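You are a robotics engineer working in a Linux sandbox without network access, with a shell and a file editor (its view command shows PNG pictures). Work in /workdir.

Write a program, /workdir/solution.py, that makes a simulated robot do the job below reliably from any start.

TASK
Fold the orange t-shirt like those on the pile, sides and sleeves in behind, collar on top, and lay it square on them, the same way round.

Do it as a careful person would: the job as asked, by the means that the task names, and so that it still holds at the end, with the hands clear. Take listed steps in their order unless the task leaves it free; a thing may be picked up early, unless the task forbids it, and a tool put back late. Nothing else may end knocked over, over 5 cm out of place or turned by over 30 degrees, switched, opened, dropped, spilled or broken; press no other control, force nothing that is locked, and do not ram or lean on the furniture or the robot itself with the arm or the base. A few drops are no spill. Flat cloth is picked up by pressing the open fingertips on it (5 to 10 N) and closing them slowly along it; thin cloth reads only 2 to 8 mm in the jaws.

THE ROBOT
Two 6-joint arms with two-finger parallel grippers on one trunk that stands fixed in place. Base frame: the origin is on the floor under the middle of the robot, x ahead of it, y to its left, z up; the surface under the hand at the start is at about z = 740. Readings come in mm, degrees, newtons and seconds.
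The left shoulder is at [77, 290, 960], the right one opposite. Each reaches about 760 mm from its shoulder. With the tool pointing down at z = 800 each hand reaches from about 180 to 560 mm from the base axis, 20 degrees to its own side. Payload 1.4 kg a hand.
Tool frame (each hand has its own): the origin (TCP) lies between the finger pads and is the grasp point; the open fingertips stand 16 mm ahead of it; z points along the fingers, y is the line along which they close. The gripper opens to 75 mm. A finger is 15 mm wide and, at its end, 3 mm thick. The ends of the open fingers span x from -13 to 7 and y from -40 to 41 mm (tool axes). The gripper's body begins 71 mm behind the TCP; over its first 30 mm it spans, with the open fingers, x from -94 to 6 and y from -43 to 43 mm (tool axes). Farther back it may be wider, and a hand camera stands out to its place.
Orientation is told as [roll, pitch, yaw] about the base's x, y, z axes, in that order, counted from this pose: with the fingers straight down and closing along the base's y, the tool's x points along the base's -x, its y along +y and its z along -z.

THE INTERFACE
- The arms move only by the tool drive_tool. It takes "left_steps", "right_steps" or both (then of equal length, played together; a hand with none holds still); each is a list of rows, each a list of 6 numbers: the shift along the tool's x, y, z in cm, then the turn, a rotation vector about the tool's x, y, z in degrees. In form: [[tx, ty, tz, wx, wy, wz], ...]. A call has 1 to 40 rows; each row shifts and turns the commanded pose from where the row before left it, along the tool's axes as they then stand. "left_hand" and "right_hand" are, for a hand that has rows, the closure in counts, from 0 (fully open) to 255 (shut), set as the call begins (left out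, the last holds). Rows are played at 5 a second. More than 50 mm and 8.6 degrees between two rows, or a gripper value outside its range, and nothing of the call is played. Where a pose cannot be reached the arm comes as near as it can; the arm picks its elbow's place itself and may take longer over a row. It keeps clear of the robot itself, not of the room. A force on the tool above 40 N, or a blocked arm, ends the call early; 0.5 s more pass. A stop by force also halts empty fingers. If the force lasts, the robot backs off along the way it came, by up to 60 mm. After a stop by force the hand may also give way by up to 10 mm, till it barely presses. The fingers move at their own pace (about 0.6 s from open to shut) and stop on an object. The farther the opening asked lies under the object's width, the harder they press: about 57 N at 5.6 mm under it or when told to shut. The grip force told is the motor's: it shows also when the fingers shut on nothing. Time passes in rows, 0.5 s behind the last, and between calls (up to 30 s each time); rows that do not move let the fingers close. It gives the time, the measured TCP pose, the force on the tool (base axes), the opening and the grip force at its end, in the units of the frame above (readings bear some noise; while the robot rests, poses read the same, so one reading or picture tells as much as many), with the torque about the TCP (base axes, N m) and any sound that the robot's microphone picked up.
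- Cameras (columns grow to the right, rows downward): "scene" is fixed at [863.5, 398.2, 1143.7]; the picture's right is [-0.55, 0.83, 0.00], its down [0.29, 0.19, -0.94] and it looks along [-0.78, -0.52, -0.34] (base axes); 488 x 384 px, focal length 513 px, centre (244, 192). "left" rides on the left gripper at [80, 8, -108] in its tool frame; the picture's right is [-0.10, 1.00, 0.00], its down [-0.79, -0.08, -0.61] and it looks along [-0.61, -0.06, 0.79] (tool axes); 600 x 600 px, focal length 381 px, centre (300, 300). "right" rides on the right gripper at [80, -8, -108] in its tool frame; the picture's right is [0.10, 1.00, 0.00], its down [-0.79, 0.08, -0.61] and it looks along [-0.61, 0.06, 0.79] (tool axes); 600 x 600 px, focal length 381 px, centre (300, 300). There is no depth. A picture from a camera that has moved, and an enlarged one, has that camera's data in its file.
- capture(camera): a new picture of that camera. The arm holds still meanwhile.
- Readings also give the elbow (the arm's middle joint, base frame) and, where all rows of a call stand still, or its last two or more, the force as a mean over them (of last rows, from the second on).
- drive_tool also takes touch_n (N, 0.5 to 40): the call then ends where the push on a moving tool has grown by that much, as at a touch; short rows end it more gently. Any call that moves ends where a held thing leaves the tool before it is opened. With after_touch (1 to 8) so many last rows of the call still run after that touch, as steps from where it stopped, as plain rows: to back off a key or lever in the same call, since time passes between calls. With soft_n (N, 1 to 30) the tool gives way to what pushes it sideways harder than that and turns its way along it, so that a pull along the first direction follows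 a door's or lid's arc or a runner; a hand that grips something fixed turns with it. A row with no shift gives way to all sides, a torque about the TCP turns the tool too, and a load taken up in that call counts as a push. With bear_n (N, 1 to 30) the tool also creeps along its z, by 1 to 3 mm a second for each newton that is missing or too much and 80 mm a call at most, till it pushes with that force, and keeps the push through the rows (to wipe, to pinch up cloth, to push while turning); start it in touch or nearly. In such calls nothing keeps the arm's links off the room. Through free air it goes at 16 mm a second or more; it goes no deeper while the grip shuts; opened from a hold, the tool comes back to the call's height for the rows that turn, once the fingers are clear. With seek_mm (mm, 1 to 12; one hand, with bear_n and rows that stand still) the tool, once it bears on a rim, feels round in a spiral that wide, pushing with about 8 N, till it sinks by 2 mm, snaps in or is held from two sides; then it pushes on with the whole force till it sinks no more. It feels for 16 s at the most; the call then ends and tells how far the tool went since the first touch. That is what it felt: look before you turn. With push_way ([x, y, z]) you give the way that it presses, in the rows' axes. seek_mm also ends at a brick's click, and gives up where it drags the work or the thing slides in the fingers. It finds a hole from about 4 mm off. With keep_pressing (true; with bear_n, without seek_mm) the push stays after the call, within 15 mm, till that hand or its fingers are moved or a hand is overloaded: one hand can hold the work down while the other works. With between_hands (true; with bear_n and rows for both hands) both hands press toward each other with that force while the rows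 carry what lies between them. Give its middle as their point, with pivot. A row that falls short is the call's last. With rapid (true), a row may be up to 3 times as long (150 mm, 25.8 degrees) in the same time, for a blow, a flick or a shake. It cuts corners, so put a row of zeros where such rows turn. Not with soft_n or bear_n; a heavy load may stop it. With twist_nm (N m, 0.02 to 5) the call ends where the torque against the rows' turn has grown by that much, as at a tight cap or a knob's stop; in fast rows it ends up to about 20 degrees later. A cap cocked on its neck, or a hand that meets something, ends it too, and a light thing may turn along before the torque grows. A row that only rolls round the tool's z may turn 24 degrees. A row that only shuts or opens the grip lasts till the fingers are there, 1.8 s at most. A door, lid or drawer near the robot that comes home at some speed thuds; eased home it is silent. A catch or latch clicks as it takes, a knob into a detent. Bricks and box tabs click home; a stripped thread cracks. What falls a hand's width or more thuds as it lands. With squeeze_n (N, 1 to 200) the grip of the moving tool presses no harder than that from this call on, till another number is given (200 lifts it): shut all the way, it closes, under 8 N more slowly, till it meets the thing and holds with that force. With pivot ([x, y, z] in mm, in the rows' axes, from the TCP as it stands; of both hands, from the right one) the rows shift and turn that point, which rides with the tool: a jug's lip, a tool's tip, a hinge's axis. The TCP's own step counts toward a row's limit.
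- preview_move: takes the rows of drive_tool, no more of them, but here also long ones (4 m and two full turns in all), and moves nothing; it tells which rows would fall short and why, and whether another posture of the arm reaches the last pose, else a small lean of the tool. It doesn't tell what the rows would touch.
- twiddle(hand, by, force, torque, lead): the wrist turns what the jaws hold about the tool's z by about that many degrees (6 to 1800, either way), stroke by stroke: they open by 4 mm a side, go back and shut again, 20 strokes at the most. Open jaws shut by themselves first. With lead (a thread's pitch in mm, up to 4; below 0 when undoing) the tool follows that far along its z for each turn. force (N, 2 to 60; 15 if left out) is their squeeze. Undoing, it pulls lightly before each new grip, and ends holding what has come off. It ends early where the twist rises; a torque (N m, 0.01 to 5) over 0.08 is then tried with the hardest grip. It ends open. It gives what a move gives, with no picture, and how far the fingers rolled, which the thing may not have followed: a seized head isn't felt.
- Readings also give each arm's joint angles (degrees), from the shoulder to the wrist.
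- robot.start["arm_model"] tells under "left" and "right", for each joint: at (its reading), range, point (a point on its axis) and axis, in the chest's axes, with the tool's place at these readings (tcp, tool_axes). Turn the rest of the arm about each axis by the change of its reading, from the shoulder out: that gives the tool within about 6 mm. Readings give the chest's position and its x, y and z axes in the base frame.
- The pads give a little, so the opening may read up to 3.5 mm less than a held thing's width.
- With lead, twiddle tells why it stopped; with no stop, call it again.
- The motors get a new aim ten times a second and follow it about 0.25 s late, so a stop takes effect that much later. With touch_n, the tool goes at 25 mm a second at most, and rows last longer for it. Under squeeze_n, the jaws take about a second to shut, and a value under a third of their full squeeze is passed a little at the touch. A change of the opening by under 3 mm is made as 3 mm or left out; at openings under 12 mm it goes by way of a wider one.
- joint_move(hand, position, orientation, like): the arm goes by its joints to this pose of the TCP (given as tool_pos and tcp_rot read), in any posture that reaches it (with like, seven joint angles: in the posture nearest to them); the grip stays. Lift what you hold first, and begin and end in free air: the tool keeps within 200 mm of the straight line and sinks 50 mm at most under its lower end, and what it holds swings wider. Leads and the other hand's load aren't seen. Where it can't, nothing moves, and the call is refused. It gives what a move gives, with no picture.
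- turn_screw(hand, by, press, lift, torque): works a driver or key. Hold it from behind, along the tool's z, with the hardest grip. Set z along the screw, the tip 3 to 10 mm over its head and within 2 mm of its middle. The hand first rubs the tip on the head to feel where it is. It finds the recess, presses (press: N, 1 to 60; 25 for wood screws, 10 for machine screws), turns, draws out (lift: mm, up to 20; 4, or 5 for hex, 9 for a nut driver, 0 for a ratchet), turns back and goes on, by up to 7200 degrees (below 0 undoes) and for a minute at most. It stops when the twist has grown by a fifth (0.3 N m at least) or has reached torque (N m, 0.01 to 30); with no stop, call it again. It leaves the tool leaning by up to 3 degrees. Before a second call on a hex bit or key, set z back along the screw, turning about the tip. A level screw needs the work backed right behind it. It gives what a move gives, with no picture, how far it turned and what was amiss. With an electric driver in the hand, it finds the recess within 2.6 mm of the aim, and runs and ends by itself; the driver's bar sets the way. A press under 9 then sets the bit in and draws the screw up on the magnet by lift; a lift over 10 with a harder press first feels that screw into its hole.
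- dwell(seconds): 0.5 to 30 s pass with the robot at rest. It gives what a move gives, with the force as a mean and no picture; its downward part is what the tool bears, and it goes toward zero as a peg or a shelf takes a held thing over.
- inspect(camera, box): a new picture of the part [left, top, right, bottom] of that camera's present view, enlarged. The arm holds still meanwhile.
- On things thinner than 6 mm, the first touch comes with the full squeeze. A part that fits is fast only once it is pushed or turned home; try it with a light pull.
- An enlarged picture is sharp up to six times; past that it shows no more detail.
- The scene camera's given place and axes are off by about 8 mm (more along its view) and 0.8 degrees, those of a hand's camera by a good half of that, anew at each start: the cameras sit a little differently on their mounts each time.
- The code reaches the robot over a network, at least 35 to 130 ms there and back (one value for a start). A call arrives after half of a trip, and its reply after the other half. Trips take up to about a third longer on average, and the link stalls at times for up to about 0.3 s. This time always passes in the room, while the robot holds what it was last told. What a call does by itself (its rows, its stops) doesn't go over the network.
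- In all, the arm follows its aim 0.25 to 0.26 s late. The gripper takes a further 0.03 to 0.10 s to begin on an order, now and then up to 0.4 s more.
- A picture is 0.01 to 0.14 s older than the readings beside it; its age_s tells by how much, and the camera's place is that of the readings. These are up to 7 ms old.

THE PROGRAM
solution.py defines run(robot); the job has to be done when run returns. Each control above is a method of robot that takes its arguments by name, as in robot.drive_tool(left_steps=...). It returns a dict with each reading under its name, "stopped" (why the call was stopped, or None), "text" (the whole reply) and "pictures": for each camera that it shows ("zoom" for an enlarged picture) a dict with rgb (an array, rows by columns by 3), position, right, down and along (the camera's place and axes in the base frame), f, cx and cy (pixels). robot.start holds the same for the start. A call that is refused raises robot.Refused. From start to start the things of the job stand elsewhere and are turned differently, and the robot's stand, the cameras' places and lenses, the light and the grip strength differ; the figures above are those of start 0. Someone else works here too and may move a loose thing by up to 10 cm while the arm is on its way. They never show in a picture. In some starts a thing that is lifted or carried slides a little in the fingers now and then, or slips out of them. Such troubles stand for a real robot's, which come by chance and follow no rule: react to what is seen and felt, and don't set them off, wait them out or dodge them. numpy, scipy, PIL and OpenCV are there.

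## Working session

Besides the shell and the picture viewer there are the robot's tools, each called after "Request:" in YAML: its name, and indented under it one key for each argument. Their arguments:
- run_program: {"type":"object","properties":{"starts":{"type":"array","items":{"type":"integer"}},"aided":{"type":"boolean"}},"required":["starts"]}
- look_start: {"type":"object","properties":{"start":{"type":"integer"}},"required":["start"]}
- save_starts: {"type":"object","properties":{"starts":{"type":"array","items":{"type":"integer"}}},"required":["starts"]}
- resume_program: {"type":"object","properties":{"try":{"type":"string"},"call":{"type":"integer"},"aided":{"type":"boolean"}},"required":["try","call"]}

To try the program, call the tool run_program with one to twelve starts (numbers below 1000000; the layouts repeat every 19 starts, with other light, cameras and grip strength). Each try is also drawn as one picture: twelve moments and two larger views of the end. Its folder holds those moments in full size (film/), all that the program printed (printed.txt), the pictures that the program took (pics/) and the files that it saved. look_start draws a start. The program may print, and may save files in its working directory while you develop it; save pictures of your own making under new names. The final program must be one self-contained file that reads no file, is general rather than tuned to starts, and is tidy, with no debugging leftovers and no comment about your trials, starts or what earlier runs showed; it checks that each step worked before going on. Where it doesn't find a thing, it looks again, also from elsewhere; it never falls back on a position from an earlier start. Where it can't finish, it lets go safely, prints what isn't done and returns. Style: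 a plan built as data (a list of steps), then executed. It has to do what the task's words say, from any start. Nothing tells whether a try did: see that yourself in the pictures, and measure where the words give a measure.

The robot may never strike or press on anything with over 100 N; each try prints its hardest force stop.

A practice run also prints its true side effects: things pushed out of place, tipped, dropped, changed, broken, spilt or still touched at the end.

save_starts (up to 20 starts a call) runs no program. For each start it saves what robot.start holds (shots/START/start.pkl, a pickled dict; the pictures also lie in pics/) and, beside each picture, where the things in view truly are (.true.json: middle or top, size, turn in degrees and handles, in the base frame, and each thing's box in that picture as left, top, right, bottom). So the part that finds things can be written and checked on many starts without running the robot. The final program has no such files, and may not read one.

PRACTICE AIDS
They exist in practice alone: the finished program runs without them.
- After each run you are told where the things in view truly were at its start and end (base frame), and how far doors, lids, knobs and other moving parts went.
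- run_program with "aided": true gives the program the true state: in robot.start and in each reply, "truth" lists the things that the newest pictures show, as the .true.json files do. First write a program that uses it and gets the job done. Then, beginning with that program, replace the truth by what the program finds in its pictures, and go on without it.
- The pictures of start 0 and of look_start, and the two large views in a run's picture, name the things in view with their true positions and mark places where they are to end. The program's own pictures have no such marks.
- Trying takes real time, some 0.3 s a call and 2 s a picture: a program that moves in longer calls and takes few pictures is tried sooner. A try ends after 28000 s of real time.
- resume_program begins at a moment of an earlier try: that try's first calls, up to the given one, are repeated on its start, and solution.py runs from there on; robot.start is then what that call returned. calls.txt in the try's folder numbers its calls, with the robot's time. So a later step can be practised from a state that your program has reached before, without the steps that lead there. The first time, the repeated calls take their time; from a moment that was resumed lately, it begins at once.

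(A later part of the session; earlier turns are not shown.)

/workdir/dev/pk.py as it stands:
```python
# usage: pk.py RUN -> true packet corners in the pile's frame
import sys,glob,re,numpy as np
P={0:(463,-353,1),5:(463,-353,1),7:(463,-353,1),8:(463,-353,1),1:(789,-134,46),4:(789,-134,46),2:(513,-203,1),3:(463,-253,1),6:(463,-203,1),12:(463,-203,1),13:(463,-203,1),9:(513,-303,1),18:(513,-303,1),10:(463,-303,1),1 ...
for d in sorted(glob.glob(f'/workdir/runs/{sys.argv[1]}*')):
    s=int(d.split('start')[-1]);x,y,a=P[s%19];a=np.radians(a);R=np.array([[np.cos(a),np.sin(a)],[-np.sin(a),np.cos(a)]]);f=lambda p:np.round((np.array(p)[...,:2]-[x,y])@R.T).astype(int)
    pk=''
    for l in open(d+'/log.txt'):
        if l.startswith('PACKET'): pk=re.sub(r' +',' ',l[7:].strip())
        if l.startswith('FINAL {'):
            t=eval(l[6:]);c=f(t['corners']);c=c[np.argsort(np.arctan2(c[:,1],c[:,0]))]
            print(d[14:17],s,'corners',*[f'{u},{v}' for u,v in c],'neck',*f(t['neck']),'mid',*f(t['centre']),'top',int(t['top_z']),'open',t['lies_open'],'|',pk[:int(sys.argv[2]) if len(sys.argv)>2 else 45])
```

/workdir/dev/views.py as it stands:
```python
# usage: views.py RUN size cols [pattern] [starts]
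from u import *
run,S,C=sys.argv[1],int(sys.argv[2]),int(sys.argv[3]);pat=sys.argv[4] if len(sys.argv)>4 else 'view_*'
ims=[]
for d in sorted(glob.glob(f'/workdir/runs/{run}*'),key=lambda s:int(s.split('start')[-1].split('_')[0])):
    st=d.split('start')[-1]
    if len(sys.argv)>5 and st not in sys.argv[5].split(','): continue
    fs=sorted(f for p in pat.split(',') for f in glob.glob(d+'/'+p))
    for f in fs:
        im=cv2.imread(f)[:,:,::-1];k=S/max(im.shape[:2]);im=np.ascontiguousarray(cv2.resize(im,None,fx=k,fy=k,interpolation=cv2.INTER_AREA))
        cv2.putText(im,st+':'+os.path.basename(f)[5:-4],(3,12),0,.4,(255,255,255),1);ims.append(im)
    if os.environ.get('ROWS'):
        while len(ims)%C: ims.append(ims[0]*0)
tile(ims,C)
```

```bash
cd /workdir; cat dev/sum.sh; sh dev/sum.sh 038 | cut -c1-170 | head -230
```

```text
# usage: sum.sh RUN  -> short log of each try
cd /workdir; for d in $(ls -d runs/$1* | sort -t t -k3 -n); do echo "=== $d"; grep -h "${2:-^LOOK\|^PILE\|^TROUBLE\|^PICKED\|^FINAL}" $d/log.txt | cut -c1-${W:-170}; done
=== runs/038_start1045
PILE [ 469.2 -336.1] 3.5 [  3.  223.  -90.   92.7] 773.2 table 738.9 WORK [470. 110.] 16.0
LOOK 15 find_s mid [496.4  61.3] front 0 print 0.22 open 0.24 top 813.0 held [] band 0
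PICKED [2.5, 3.5]
LOOK 29 spread mid [421.5 -13.3] 134 front 1 print 0.71 open 0.61 top 785.0 held [None] band 0 
PICKED [2.8, 2.5]
LOOK 49 spread mid [536.5  14.4] 104 front 1 print 0.82 open 0.82 top 786.0 held [-1] band 0 
PICKED [2.8, 2.8]
LOOK 64 spread mid [417.4  35.7] 88 front 1 print 0.99 open 0.88 top 769.0 held [1] band 1 
PICKED [4.0, 3.5]
LOOK 76 first_ mid [466.2 121.4] 16 front 1 print 0.91 open 0.68 top 771.0 held [] band 1 
PICKED [3.5, 3.0]
LOOK 87 second mid [467.5 113.7] 14 front 1 print 0.77 open 0.51 top 772.0 held [] band 1 
PICKED [6.2, 6.5]
FINAL {'name': 'orange t-shirt', 'centre': [437.0, -346.0, 800.0], 'corners': [[359.0, -440.0, 815.0], [548.0, -446.0, 790.0], [526.0, -260.0, 789.0], [359.0, -253.0, 791
=== runs/038_start1046
PILE [ 777.5 -139.7] 47.0 [  4.  220.5 -91.3  91. ] 775.7 table 739.9 WORK [490. 150.] 16.0
LOOK 15 find_s mid [475.5 159.2] front 0 print 0.05 open 0.24 top 813.0 held [] band 0
PICKED [2.6, 4.1]
LOOK 29 spread mid [551.7 112.3] front 1 print 0.6 open 0.65 top 782.0 held [None] band 0
PICKED [2.9, 2.6]
LOOK 51 spread mid [481.  194.5] -22 front 1 print 0.98 open 0.9 top 768.0 held [None] band 1 
PICKED [2.9, 4.6]
LOOK 73 first_ mid [567.6 178.7] 76 front 1 print 0.98 open 0.88 top 765.0 held [-1] band 1 
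PICKED [3.2, 3.2]
LOOK 84 first_ mid [491.7 154.9] 16 front 1 print 0.95 open 0.73 top 771.0 held [] band 1 
PICKED [3.8, 2.9]
LOOK 95 second mid [486.4 140.3] 12 front 1 print 0.98 open 0.49 top 764.0 held [] band 1 
PILEAT drawn [ 641.1 -145. ] 40.5 margin 31 off [-136.8   -9.8]
PICKED [6.4, 6.1]
FINAL {'name': 'orange t-shirt', 'centre': [636.0, -159.0, 799.0], 'corners': [[787.0, -175.0, 781.0], [655.0, -21.0, 792.0], [513.0, -156.0, 804.0], [594.0, -274.0, 800.
PILEAT pushed [ 708.7 -105.1] 50.5 margin -8 off [-69.2  30.1]
TROUBLE Trouble: a move was cut short: stopped in row 10 (right hand): the force on the tool passed its limit at 40 N (the readings are from after the stop); the commande
PILEAT pushed [ 720.6 -109.4] 47.0 margin -15 off [-57.4  25.9]
PILEAT pushed [ 725.9 -113.2] 47.0 margin -21 off [-52.  22.]
PILEAT pushed [ 731.3 -113.1] 44.5 margin -22 off [-46.6  22.1]
PILEAT pushed [ 725.7 -115.7] 49.0 margin -26 off [-52.3  19.5]
PILEAT pushed [ 730.1 -114.4] 46.5 margin -24 off [-47.8  20.8]
PILEAT pushed [ 735.4 -114.1] 44.0 margin -26 off [-42.6  21.1]
PILEAT pushed [ 730.2 -114.3] 46.5 margin -24 off [-47.7  20.9]
PILEAT pushed [ 734.4 -114. ] 44.0 margin -25 off [-43.5  21.2]
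PILEAT pushed [ 735.3 -113.3] 43.0 margin -26 off [-42.7  22. ]
PILEAT pushed [ 734.9 -114.2] 43.0 margin -26 off [-43.  21.]
PILEAT pushed [ 733.1 -116.2] 45.5 margin -26 off [-44.8  19. ]
PILEAT pushed [ 732.4 -115.4] 45.5 margin -25 off [-45.5  19.8]
PILEAT pushed [ 732.6 -116. ] 45.5 margin -26 off [-45.3  19.2]
PILEAT pushed [ 731.4 -115.4] 45.5 margin -24 off [-46.5  19.8]
PILEAT pushed [ 729.4 -114.4] 45.5 margin -22 off [-48.5  20.9]
PILEAT pushed [ 729.5 -114.3] 45.5 margin -22 off [-48.5  21. ]
PILEAT pushed [ 728.5 -114.2] 45.5 margin -21 off [-49.4  21.1]
PILEAT pushed [ 727.4 -114.4] 45.5 margin -21 off [-50.6  20.8]
PILEAT pushed [ 726.1 -114.1] 45.5 margin -19 off [-51.8  21.1]
PILEAT pushed [ 727.  -115.3] 45.5 margin -21 off [-50.9  19.9]
TROUBLE Trouble: a move was cut short: stopped in row 5 (right hand): the force on the tool passed its limit at 40 N (the readings are from after the stop); the commanded
PILEAT pushed [ 724.7 -116. ] 45.5 margin -20 off [-53.2  19.3]
PILEAT pushed [ 727.5 -113.7] 43.0 margin -19 off [-50.4  21.5]
PILEAT pushed [ 718.3 -115.3] 46.5 margin -16 off [-59.7  19.9]
PILEAT pushed [ 722.8 -112.5] 43.0 margin -14 off [-55.2  22.7]
PILEAT pushed [ 723.7 -112.5] 43.0 margin -15 off [-54.2  22.7]
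PILEAT pushed [ 719.3 -114.1] 45.5 margin -14 off [-58.6  21.1]
PILEAT pushed [ 716.8 -113.8] 45.5 margin -12 off [-61.1  21.4]
PILEAT pushed [ 712.3 -113.9] 47.0 margin -11 off [-65.6  21.3]
PILEAT pushed [ 715.2 -112.5] 44.5 margin -8 off [-62.8  22.7]
PILEAT pushed [ 717.8 -111. ] 42.0 margin -10 off [-60.1  24.3]
PILEAT pushed [ 706.1 -117.1] 50.0 margin -13 off [-71.8  18.2]
PILEAT pushed [ 701.3 -116.9] 51.5 margin -12 off [-76.7  18.3]
PILEAT pushed [ 697.6 -117.6] 53.0 margin -12 off [-80.3  17.6]
PILEAT pushed [ 692.9 -117.5] 54.5 margin -11 off [-85.   17.7]
PILEAT pushed [ 691.7 -118.1] 56.0 margin -13 off [-86.2  17.1]
PILEAT pushed [ 685.2 -122.9] 60.5 margin -19 off [-92.8  12.3]
PILEAT pushed [ 682.7 -123.4] 61.5 margin -19 off [-95.2  11.9]
PILEAT pushed [ 677.2 -128.7] 66.0 margin -27 off [-100.7    6.6]
PILEAT pushed [ 668.9 -135. ] 70.5 margin -33 off [-109.     0.2]
PILEAT pushed [ 666.9 -133.2] 70.5 margin -30 off [-111.    2.]
PILEAT pushed [ 663.2 -134.4] 72.0 margin -31 off [-114.7    0.8]
TROUBLE Trouble: a move was cut short: stopped in row 3 (right hand): the force on the tool passed its limit at 40 N (the readings are from after the stop); the commanded
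PILEAT pushed [ 655.2 -129. ] 72.0 margin -22 off [-122.7    6.2]
PILEAT pushed [ 651.2 -132.3] 74.5 margin -26 off [-126.7    2.9]
PILEAT pushed [ 647.5 -140.4] 79.0 margin -37 off [-130.5   -5.2]
PILEAT pushed [ 645.  -143.2] 80.5 margin -40 off [-133.    -7.9]
PILEAT pushed [ 641.6 -130.6] 78.0 margin -24 off [-136.4    4.7]
PILEAT pushed [ 635.8 -117.8] 75.5 margin -6 off [-142.2   17.4]
=== runs/038_start1047
PILE [ 496.1 -224.7] -2.0 [  2.5 225.5 -91.   92.3] 774.9 table 739.9 WORK [500. 120.] 16.0
LOOK 18 find_s mid [502.3 245.4] front 0 print 0.1 open 0.24 top 813.0 held [] band 0
PICKED [2.9, 2.5]
LOOK 36 spread mid [567.8  91.6] front 0 print 0.1 open 0.54 top 786.0 held [None] band 0
PICKED [4.4, 2.7]
LOOK 53 spread mid [626.3  68.2] 121 front 1 print 0.98 open 0.71 top 784.0 held [None] band 0 
PICKED [3.1, 2.5]
LOOK 68 spread mid [685.1 112.5] 108 front 1 print 0.94 open 0.57 top 770.0 held [-1] band 0 
PICKED [2.5, 2.5]
LOOK 83 spread mid [430.  127.2] 89 front 1 print 0.98 open 0.85 top 757.0 held [1] band 1 
PICKED [4.0, 3.8]
LOOK 94 first_ mid [496.9 159.6] 8 front 1 print 0.91 open 0.63 top 773.0 held [] band 0 
PICKED [2.7, 2.9]
LOOK 111 spread mid [591.6 127.8] 77 front 1 print 0.98 open 0.83 top 771.0 held [-1] band 1 
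PICKED [3.1, 2.5]
LOOK 125 spread mid [427.2 136.7] 86 front 1 print 0.99 open 0.86 top 759.0 held [1] band 1 
PICKED [3.1, 2.9]
LOOK 139 first_ mid [501.3 137.2] 12 front 1 print 0.95 open 0.68 top 765.0 held [] band 1 
PICKED [3.6, 3.1]
LOOK 152 spread mid [579.8 127.3] 79 front 1 print 0.91 open 0.86 top 768.0 held [-1] band 1 
=== runs/038_start1048
PILE [ 451.3 -265.7] 0.0 [  3.  226.5 -91.   90. ] 776.5 table 740.3 WORK [480. 120.] 16.0
LOOK 15 find_s mid [547.8 157.3] front 0 print 0.13 open 0.24 top 813.0 held [] band 0
PICKED [3.0, 3.3]
LOOK 32 spread mid [575.7  48.1] front 0 print 0.02 open 0.58 top 776.0 held [None] band 0
PICKED [5.4, 3.3]
LOOK 48 spread mid [588.7  71.1] 105 front 1 print 0.86 open 0.71 top 772.0 held [None] band 0 
PICKED [2.1, 6.3]
LOOK 72 spread mid [573.3  53.2] 107 front 1 print 0.96 open 0.75 top 778.0 held [-1] band 0 
PICKED [3.3, 3.0]
LOOK 86 spread mid [419.6  99.8] 88 front 1 print 0.99 open 0.89 top 764.0 held [1] band 1 
PICKED [4.2, 3.9]
LOOK 101 first_ mid [479.8 132.5] 16 front 1 print 0.97 open 0.7 top 764.0 held [] band 1 
PICKED [3.9, 3.3]
LOOK 112 second mid [486.1 120.9] 13 front 1 print 0.97 open 0.48 top 765.0 held [] band 1 
PICKED [6.6, 7.2]
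FINAL {'name': 'orange t-shirt', 'centre': [441.0, -252.0, 796.0], 'corners': [[347.0, -332.0, 805.0], [557.0, -335.0, 791.0], [550.0, -164.0, 794.0], [350.0, -164.0, 800
=== runs/038_start1049
PILE [ 773.8 -144.9] 46.0 [  5.5 224.5 -90.7  90. ] 776.0 table 739.0 WORK [500. 150.] 16.0
LOOK 15 find_s mid [507.1 196.9] front 0 print 0.1 open 0.24 top 813.0 held [] band 0
PICKED [2.7, 3.9]
LOOK 35 spread mid [338.9 242.4] 27 front 1 print 0.95 open 0.57 top 784.0 held [None] band 0 
PICKED [3.2, 8.8]
LOOK 52 spread mid [374.3 248.3] front 1 print 0.54 open 0.55 top 786.0 held [1] band 0
PICKED [3.6, 2.9]
LOOK 74 spread mid [518.8 201.2] 12 front 1 print 0.89 open 0.78 top 770.0 held [None] band 0 
PICKED [2.7, 4.1]
LOOK 91 spread mid [557.8 186.8] 76 front 1 print 0.96 open 0.88 top 770.0 held [-1] band 1 
PICKED [3.6, 2.9]
LOOK 102 first_ mid [497.7 163.6] 14 front 1 print 0.96 open 0.73 top 767.0 held [] band 1 
PICKED [4.1, 3.1]
LOOK 113 second mid [491.5 148.7] 12 front 1 print 0.94 open 0.5 top 771.0 held [] band 1 
PILEAT drawn [ 644.8 -136.9] 47.0 margin 25 off [-129.     1.7]
PICKED [5.6, 5.3]
FINAL {'name': 'orange t-shirt', 'centre': [649.0, -152.0, 797.0], 'corners': [[618.0, -272.0, 797.0], [797.0, -146.0, 778.0], [659.0, -12.0, 783.0], [517.0, -159.0, 808.
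TROUBLE Trouble: a move was cut short: stopped in row 12 (right hand): the force on the tool passed its limit at 40 N (the readings are from after the stop); the commande
PILEAT pushed [ 659.6 -128.3] 49.0 margin 17 off [-114.2   10.3]
PILEAT pushed [ 719.9 -150. ] 64.5 margin -70 off [-53.9 -11.5]
PILEAT pushed [ 737.3 -149.9] 56.0 margin -68 off [-36.5 -11.3]
PILEAT pushed [ 737.9 -150.2] 56.0 margin -68 off [-35.9 -11.6]
PILEAT pushed [ 737.5 -150.6] 56.0 margin -68 off [-36.3 -12. ]
PILEAT pushed [ 737.4 -150.5] 56.0 margin -68 off [-36.4 -11.9]
PILEAT pushed [ 736.3 -150.4] 56.0 margin -67 off [-37.5 -11.9]
PILEAT pushed [ 738.5 -150.9] 56.0 margin -69 off [-35.3 -12.3]
PILEAT pushed [ 739.3 -150.1] 56.0 margin -69 off [-34.5 -11.5]
PILEAT pushed [ 737.4 -149.2] 56.0 margin -67 off [-36.4 -10.6]
PILEAT pushed [ 737.7 -149. ] 56.0 margin -67 off [-36.1 -10.4]
TROUBLE Trouble: a move was cut short: stopped in row 5 (right hand): the force on the tool passed its limit at 40 N (the readings are from after the stop); the commanded
TROUBLE Trouble: a move was cut short: stopped in row 3 (right hand): the force on the tool passed its limit at 40 N (the readings are from after the stop); the commanded
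PILEAT pushed [ 736.8 -150.1] 56.0 margin -68 off [-37.  -11.5]
TROUBLE Trouble: a move was cut short: stopped in row 3 (right hand): the force on the tool passed its limit at 40 N (the readings are from after the stop); the commanded
PILEAT pushed [ 735.7 -150.1] 56.0 margin -67 off [-38.1 -11.5]
PILEAT pushed [ 737.  -150.5] 56.0 margin -68 off [-36.8 -11.9]
PILEAT pushed [ 738.  -149.2] 56.0 margin -68 off [-35.8 -10.7]
PILEAT pushed [ 736.1 -150.3] 56.0 margin -67 off [-37.7 -11.7]
PILEAT pushed [ 735.4 -150.8] 56.0 margin -67 off [-38.4 -12.2]
PILEAT pushed [ 735.  -150.6] 56.0 margin -66 off [-38.8 -12. ]
PILEAT pushed [ 734.7 -150.4] 56.0 margin -66 off [-39.1 -11.8]
PILEAT pushed [ 734.4 -150.2] 56.0 margin -66 off [-39.4 -11.6]
PILEAT pushed [ 736.  -149.6] 54.5 margin -64 off [-37.8 -11. ]
PILEAT pushed [ 735.  -149.4] 54.5 margin -63 off [-38.8 -10.9]
PILEAT pushed [ 735.2 -148.9] 54.5 margin -63 off [-38.6 -10.3]
PILEAT pushed [ 735.1 -148.8] 54.5 margin -63 off [-38.7 -10.2]
PILEAT pushed [ 735.  -148.7] 54.5 margin -63 off [-38.8 -10.1]
PILEAT pushed [ 735.9 -148.6] 54.5 margin -63 off [-37.9 -10.1]
PILEAT pushed [ 736.4 -149. ] 54.5 margin -64 off [-37.4 -10.5]
PILEAT pushed [ 735.  -149.4] 54.5 margin -63 off [-38.8 -10.8]
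PILEAT pushed [ 735.2 -149.9] 54.5 margin -64 off [-38.6 -11.3]
PILEAT pushed [ 737.5 -150.1] 54.5 margin -65 off [-36.3 -11.6]
PILEAT pushed [ 740.2 -149.3] 54.5 margin -67 off [-33.6 -10.8]
PILEAT pushed [ 740.6 -149.3] 54.5 margin -67 off [-33.2 -10.8]
PILEAT pushed [ 740.9 -149.5] 54.5 margin -68 off [-32.9 -11. ]
PILEAT pushed [ 740.2 -149.7] 54.5 margin -67 off [-33.6 -11.1]
PILEAT pushed [ 739.8 -149.4] 54.5 margin -67 off [-34.  -10.9]
PILEAT pushed [ 739.4 -149.2] 54.5 margin -66 off [-34.4 -10.6]
PILEAT pushed [ 738.  -149.9] 54.5 margin -66 off [-35.8 -11.3]
PILEAT pushed [ 737.  -146.7] 52.5 margin -59 off [-36.8  -8.1]
PILEAT pushed [ 737.9 -145.4] 51.0 margin -57 off [-35.9  -6.9]
PILEAT pushed [ 736.3 -146.1] 52.5 margin -58 off [-37.5  -7.5]
PILEAT pushed [ 736.4 -148.2] 54.0 margin -62 off [-37.4  -9.6]
PILEAT pushed [ 736.9 -148.1] 54.0 margin -63 off [-36.9  -9.5]
PILEAT pushed [ 737.2 -147.3] 54.0 margin -62 off [-36.6  -8.7]
PILEAT pushed [ 736.  -147.2] 54.0 margin -61 off [-37.8  -8.6]
PILEAT pushed [ 737.1 -146.6] 54.0 margin -62 off [-36.7  -8. ]
=== runs/038_start1051
PILE [ 449.2 -206.7] 1.0 [  3.5 226.5 -92.3  91. ] 774.3 table 739.4 WORK [470. 120.] 16.0
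LOOK 15 find_s mid [532.7 176.4] front 0 print 0.1 open 0.24 top 813.0 held [] band 0
PICKED [3.1, 3.8]
LOOK 37 spread mid [414.7 168.3] front 1 print 0.58 open 0.59 top 787.0 held [None] band 0
PICKED [2.4, 2.1]
LOOK 63 spread mid [584.4 128.4] 128 front 1 print 0.96 open 0.7 top 780.0 held [None] band 0 
PICKED [3.1, 3.5]
LOOK 90 spread mid [636.6 130. ] 115 front 1 print 0.85 open 0.69 top 782.0 held [-1] band 0 
PICKED [2.8, 3.5]
LOOK 109 spread mid [399.5 151.7] 78 front 1 print 0.95 open 0.77 top 768.0 held [1] band 0 
PICKED [3.8, 2.8]
LOOK 126 spread mid [489.4 149.6] 167 front 1 print 0.72 open 0.71 top 777.0 held [0] band 0 
PICKED [3.8, 3.8]
LOOK 139 spread mid [480.4 173.3] 159 front 1 print 0.88 open 0.7 top 778.0 held [0] band 0 
PICKED [4.2, 2.8]
LOOK 156 spread mid [423.6 161.7] 73 front 1 print 0.96 open 0.84 top 773.0 held [1] band 1 
=== runs/038_start1054
PILE [ 500.2 -302.3] 2.0 [  1.  223.5 -91.7  93.3] 775.4 table 740.6 WORK [490. 120.] 16.0
LOOK 18 find_s mid [465.5  49.8] front 0 print 0.2 open 0.24 top 813.0 held [] band 0
PICKED [4.0, 2.9]
LOOK 37 spread mid [438.7  56.3] front 1 print 0.52 open 0.63 top 775.0 held [None] band 0
PICKED [2.8, 2.8]
LOOK 51 spread mid [603.8 136.8] 141 front 1 print 0.93 open 0.61 top 777.0 held [None] band 0 
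PICKED [2.8, 3.2]
LOOK 70 spread mid [723.8  81.5] 106 front 1 print 0.67 open 0.56 top 775.0 held [-1] band 0 
PICKED [2.6, 2.8]
LOOK 85 spread mid [651.3  84.5] front 0 print 0.11 open 0.42 top 785.0 held [1] band 0
PICKED [4.6, 3.2]
LOOK 102 spread mid [607.7  74.8] front 1 print 0.6 open 0.66 top 781.0 held [None] band 0
PICKED [3.4, 3.4]
LOOK 126 spread mid [450.2  50.1] 61 front 1 print 0.97 open 0.8 top 773.0 held [None] band 0 
PICKED [3.0, 3.4]
LOOK 145 spread mid [381.4  45.8] 77 front 1 print 0.96 open 0.73 top 771.0 held [1] band 1 
PICKED [4.4, 4.3]
LOOK 168 spread mid [559.5  77.5] 84 front 1 print 0.79 open 0.74 top 772.0 held [-1] band 0 
=== runs/038_start1055
PILE [ 457.8 -294.2] 3.5 [  3.  223.5 -90.7  91.3] 775.0 table 740.0 WORK [470. 110.] 16.0
LOOK 15 find_s mid [495.1  65.2] front 0 print 0.1 open 0.24 top 813.0 held [] band 0
PICKED [3.7, 2.6]
LOOK 34 spread mid [405.6  67.2] 138 front 1 print 0.82 open 0.64 top 783.0 held [None] band 0 
PICKED [3.1, 3.3]
LOOK 56 spread mid [549.3  61.5] 89 front 1 print 0.98 open 0.84 top 775.0 held [-1] band 1 
```

```bash
cd /workdir && sh dev/sum.sh 038 '^LOOK\|^PILE\|^TROUBLE' | cut -c1-130 | sed -n '/1055/,$p' | sed 's/front/f/;s/print/p/;s/spread mid/sp/' ; cd dev; ROWS=1 python3 views.py 038 165 11 'view_*spread*,view_*first*,view_*second*' 1047 1051 1054 1055 1056 1060 1061 1048
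```

```text
=== runs/038_start1055
PILE [ 457.8 -294.2] 3.5 [  3.  223.5 -90.7  91.3] 775.0 table 740.0 WORK [470. 110.] 16.0
LOOK 15 find_s mid [495.1  65.2] f 0 p 0.1 open 0.24 top 813.0 held [] band 0
LOOK 34 sp [405.6  67.2] 138 f 1 p 0.82 open 0.64 top 783.0 held [None] band 0 
LOOK 56 sp [549.3  61.5] 89 f 1 p 0.98 open 0.84 top 775.0 held [-1] band 1 
LOOK 67 first_ mid [463.3 113.4] 14 f 1 p 0.97 open 0.68 top 771.0 held [] band 1 
LOOK 78 second mid [463.1 102.2] 12 f 1 p 0.94 open 0.5 top 768.0 held [] band 1 
LOOK 114 find_s mid [498.4  15.9] f 1 p 0.29 open 0.33 top 786.0 held [] band 0
LOOK 134 sp [660.6  47.6] f 0 p 0.02 open 0.29 top 788.0 held [None] band 0
=== runs/038_start1056
PILE [ 131.2 -573.2] -43.0 [  4.  218.  -92.3  89.3] 778.7 table 741.3 WORK [480.   0.] 48.0
LOOK 42 find_s mid [ 397.6 -325. ] f 0 p 0.03 open 0.24 top 813.0 held [] band 0
LOOK 59 sp [ 375.7 -224.4] -172 f 1 p 0.69 open 0.62 top 785.0 held [None] band 0 
LOOK 79 sp [ 601.4 -157.1] 86 f 1 p 0.85 open 0.74 top 781.0 held [-1] band 0 
LOOK 98 sp [ 417.3 -265.5] 110 f 1 p 0.99 open 0.92 top 760.0 held [1] band 1 
LOOK 113 first_ mid [457.1  16.7] 49 f 1 p 0.97 open 0.67 top 759.0 held [] band 0 
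LOOK 130 sp [ 502.9 -130.6] 90 f 1 p 0.71 open 0.88 top 765.0 held [-1] band 1 
LOOK 152 sp [ 424.8 -262.3] 112 f 1 p 0.97 open 0.94 top 764.0 held [1] band 1 
LOOK 167 first_ mid [445.8  15.2] 48 f 1 p 0.94 open 0.66 top 768.0 held [] band 0 
LOOK 183 sp [ 555.  -133.7] 98 f 1 p 0.94 open 0.9 top 762.0 held [-1] band 1 
=== runs/038_start1060
PILE [609.7 104.9] 46.5 [  5.  226.5 -89.7  91.7] 777.1 table 740.4 WORK [510. 180.] 16.0
LOOK 18 find_s mid [284.5 455.4] f 0 p 0.11 open 0.24 top 813.0 held [] band 0
PILEAT drawn [663.7 -97.6] 46.0 margin 42 off [  54.  -202.5]
LOOK 36 sp [526.  213.3] -3 f 1 p 0.65 open 0.41 top 791.0 held [] band 0 
LOOK 53 sp [368.9 297.3] 29 f 1 p 0.99 open 0.67 top 777.0 held [1] band 0 
LOOK 75 sp [550.  228.6] 71 f 1 p 0.99 open 0.85 top 772.0 held [-1] band 0 
LOOK 94 sp [535.7 283.8] 133 f 1 p 0.99 open 0.83 top 769.0 held [0] band 0 
LOOK 108 sp [418.  332.4] 73 f 1 p 0.98 open 0.86 top 768.0 held [1] band 1 
LOOK 119 first_ mid [522.7 190.8] 12 f 1 p 0.96 open 0.68 top 795.0 held [] band 1 
LOOK 138 sp [397.5 241.1] 14 f 1 p 0.76 open 0.59 top 784.0 held [0] band 0 
=== runs/038_start1061
PILE [ 525.  -236.4] 3.5 [  1.5 226.  -92.   92.3] 773.1 table 738.5 WORK [500. 130.] 16.0
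LOOK 15 find_s mid [474.8 200.3] f 0 p 0.05 open 0.24 top 813.0 held [] band 0
LOOK 37 sp [436.7 112.2] 131 f 1 p 0.94 open 0.66 top 783.0 held [None] band 0 
LOOK 61 sp [582.5 105.9] 99 f 1 p 0.94 open 0.79 top 778.0 held [-1] band 1 
LOOK 83 first_ mid [496.2 193. ] -3 f 1 p 0.81 open 0.57 top 773.0 held [] band 0 
LOOK 100 sp [589.7 111.2] 87 f 1 p 0.96 open 0.83 top 769.0 held [-1] band 0 
LOOK 117 sp [443.9 130.4] 89 f 1 p 0.98 open 0.87 top 771.0 held [1] band 1 
LOOK 128 first_ mid [515.  153.8] 9 f 1 p 0.95 open 0.67 top 771.0 held [] band 0 
LOOK 150 sp [605.  156.4] 74 f 1 p 0.84 open 0.82 top 782.0 held [-1] band 1 
=== runs/038_start1062
PILE [ 723.4 -184.5] 49.5 [  4.5 224.5 -90.3  91. ] 774.9 table 738.3 WORK [460. 130.] 24.0
LOOK 15 find_s mid [402.5 108.3] f 0 p 0.08 open 0.24 top 813.0 held [] band 0
LOOK 30 sp [404.7 112.9] 136 f 1 p 0.89 open 0.61 top 777.0 held [None] band 0 
LOOK 45 sp [571.6 155.9] 84 f 1 p 0.93 open 0.78 top 778.0 held [-1] band 1 
LOOK 56 first_ mid [461.4 140.9] 28 f 1 p 0.96 open 0.73 top 779.0 held [] band 1 
LOOK 67 second mid [469. 130.] 25 f 1 p 0.91 open 0.52 top 769.0 held [] band 1 
PILEAT drawn [ 645.9 -129.1] 51.5 margin 21 off [-76.1  54.8]
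TROUBLE Trouble: the hands have not got all layers of the shirt
LOOK 90 and_la mid [457.1 121.4] 26 f 1 p 0.83 open 0.47 top 779.0 held [] band 0 
LOOK 105 sp [645.9 267.3] 91 f 1 p 0.89 open 0.59 top 772.0 held [-1] band 0 
LOOK 122 sp [399.7 237.5] 70 f 1 p 0.97 open 0.8 top 768.0 held [1] band 1 
LOOK 134 first_ mid [456.3 147.8] 22 f 1 p 0.96 open 0.71 top 772.0 held [] band 1 
LOOK 145 second mid [463.2 138.9] 19 f 1 p 0.96 open 0.52 top 768.0 held [] band 1 
```

View /workdir/pics/a.png

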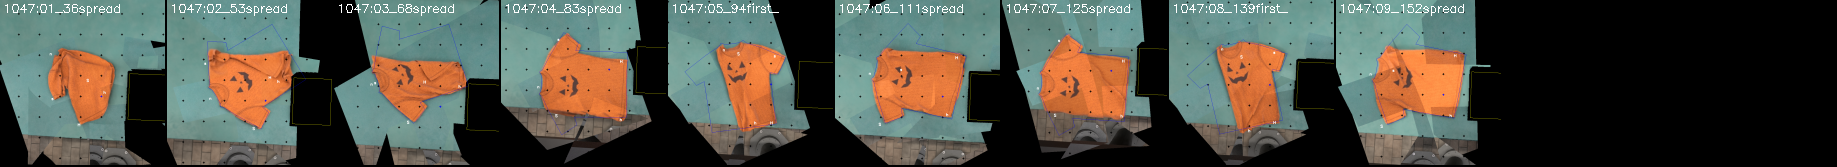

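```bash
cd /workdir/dev && cat views.py; ROWS=1 python3 views.py 038 200 9 'view_*spread*,view_*first*,view_*second*' 1051,1054,1055,1056,1060,1061,1048,1049
```

```text
# usage: views.py RUN size cols [pattern] [starts]
from u import *
run,S,C=sys.argv[1],int(sys.argv[2]),int(sys.argv[3]);pat=sys.argv[4] if len(sys.argv)>4 else 'view_*'
ims=[]
for d in sorted(glob.glob(f'/workdir/runs/{run}*'),key=lambda s:int(s.split('start')[-1].split('_')[0])):
    st=d.split('start')[-1]
    if len(sys.argv)>5 and st not in sys.argv[5].split(','): continue
    fs=sorted(f for p in pat.split(',') for f in glob.glob(d+'/'+p))
    for f in fs:
        im=cv2.imread(f)[:,:,::-1];k=S/max(im.shape[:2]);im=np.ascontiguousarray(cv2.resize(im,None,fx=k,fy=k,interpolation=cv2.INTER_AREA))
        cv2.putText(im,st+':'+os.path.basename(f)[5:-4],(3,12),0,.4,(255,255,255),1);ims.append(im)
    if os.environ.get('ROWS'):
        while len(ims)%C: ims.append(ims[0]*0)
tile(ims,C)
```

View /workdir/pics/a.png

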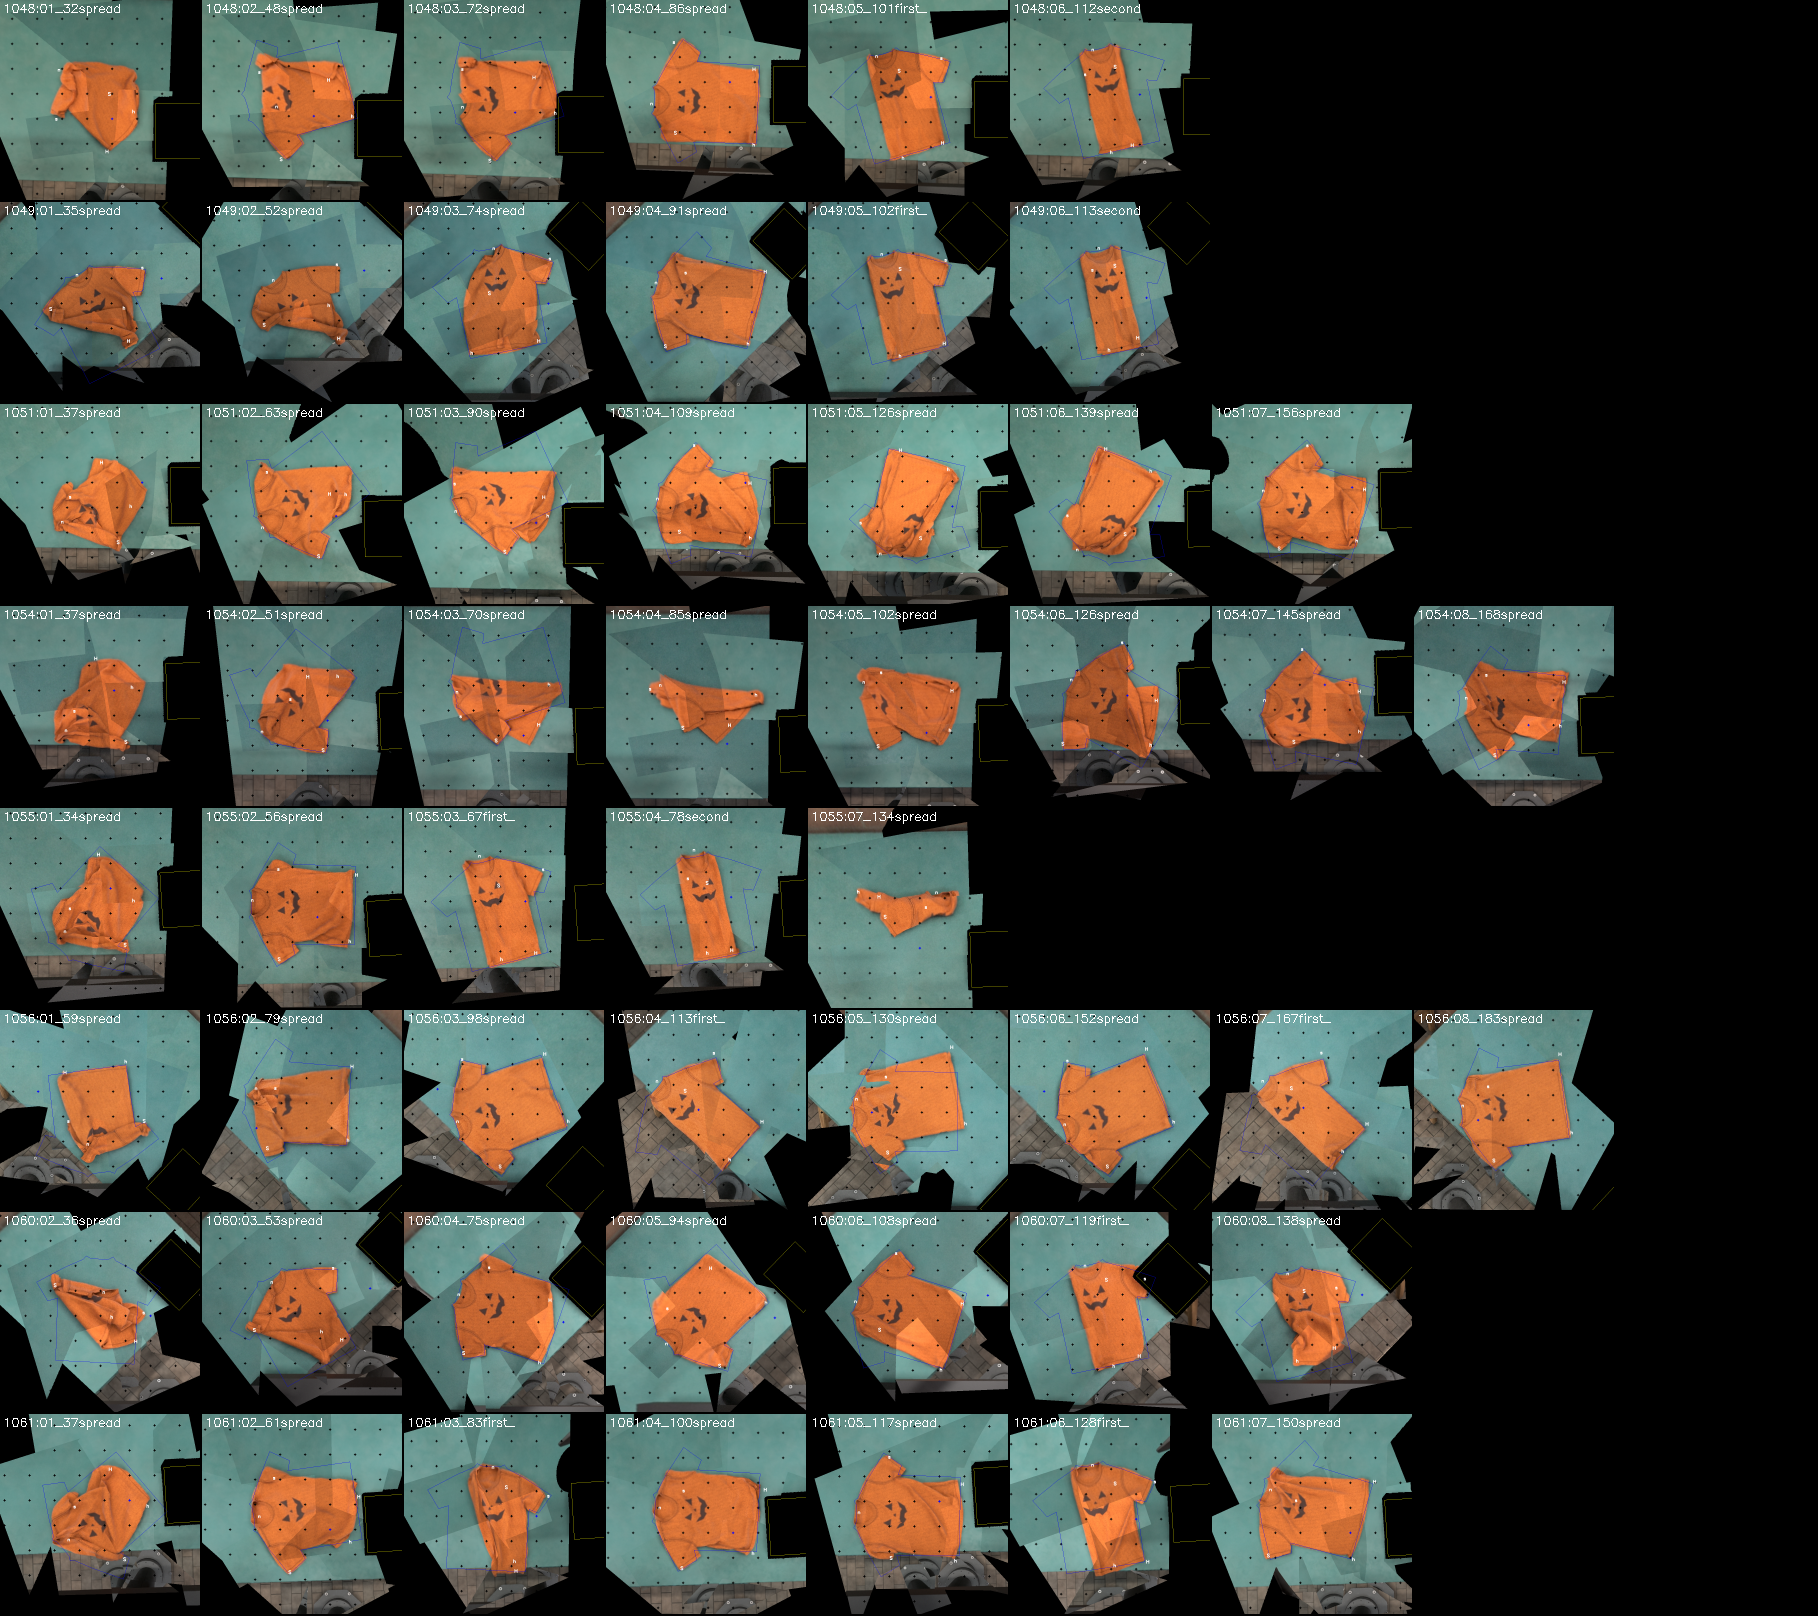

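```bash
cd /workdir && python3 dev/pk.py 038; grep -h "^PACKET" runs/038*/log.txt; ls runs/038_start1046/view* | head -14; cd dev; python3 views.py 038 380 5 'view_*final*,view_0[6-9]*slid*,view_1[0-2]*slid*' 1045,1046,1048,1049,1055,1062
```

```text
038 1045 corners -106,-85 83,-94 65,92 -102,102 neck 95 -7 mid -26 7 top 831 open 0.28 | 0.9 rise 38 [ 0.9 -4.6] -6.5 out 18 collar/ri
038 1046 corners -31,-27 -12,175 -208,183 -236,43 neck -6 76 mid -124 93 top 824 open 0.28 | 0.86 rise 41 [-1.7 -9.2] -2.5 out 17 collar/r
038 1048 corners -117,-77 93,-84 89,87 -111,91 neck 93 4 mid -22 1 top 818 open 0.27 | 0.78 rise 32 [-0. -2.6] -1.0 out 11 collar/ri
038 1049 corners -3,-14 -3,178 -207,178 -218,27 neck 4 83 mid -110 88 top 823 open 0.28 | 0.76 rise 37 [-6.8 -7.2] -2.5 out 15 collar/r
038 1055 corners -105,-74 72,-65 82,84 -108,88 neck 53 33 mid -33 11 top 844 open 0.23 | 1.18 rise 46 [14.2 1.1] 0.5 out 11 collar/rig
038 1062 corners 77,-9 63,174 -124,165 -133,25 neck 79 88 mid -30 88 top 828 open 0.26 | 1.31 rise 40 [ 6.8 -0.2] -3.0 out 26 collar/r
PACKET 0.9 rise 38 [ 0.9 -4.6] -6.5 out 18 collar/right [-4.4 10.6] fold/left [ 6.7 17.9]
PACKET 0.86 rise 41 [-1.7 -9.2] -2.5 out 17 collar/right [ 1.  17.2] fold/left [ 9.9 11.6]
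PACKET 0.78 rise 32 [-0.  -2.6] -1.0 out 11 collar/right [-3.5  5.7] fold/left [10.5  0.5]
PACKET 0.76 rise 37 [-6.8 -7.2] -2.5 out 15 collar/right [-0.4 14.6] fold/left [15.3  5.1]
PACKET 1.18 rise 46 [14.2  1.1] 0.5 out 11 collar/right [-12.5  -1.3] fold/left [ 6.7 11.3]
PACKET 1.31 rise 40 [ 6.8 -0.2] -3.0 out 26 collar/right [-6.8 26.2] fold/left [12.1 13.3]
runs/038_start1046/view_00_15find_s.png
runs/038_start1046/view_01_29spread.png
runs/038_start1046/view_02_51spread.png
runs/038_start1046/view_03_73first_.png
runs/038_start1046/view_04_84first_.png
runs/038_start1046/view_05_95second.png
runs/038_start1046/view_06_105slid.png
runs/038_start1046/view_07_124final.png
runs/038_start1046/view_08_134slid.png
runs/038_start1046/view_09_152slid.png
runs/038_start1046/view_10_162slid.png
runs/038_start1046/view_11_172slid.png
runs/038_start1046/view_12_182slid.png
runs/038_start1046/view_13_192slid.png
```

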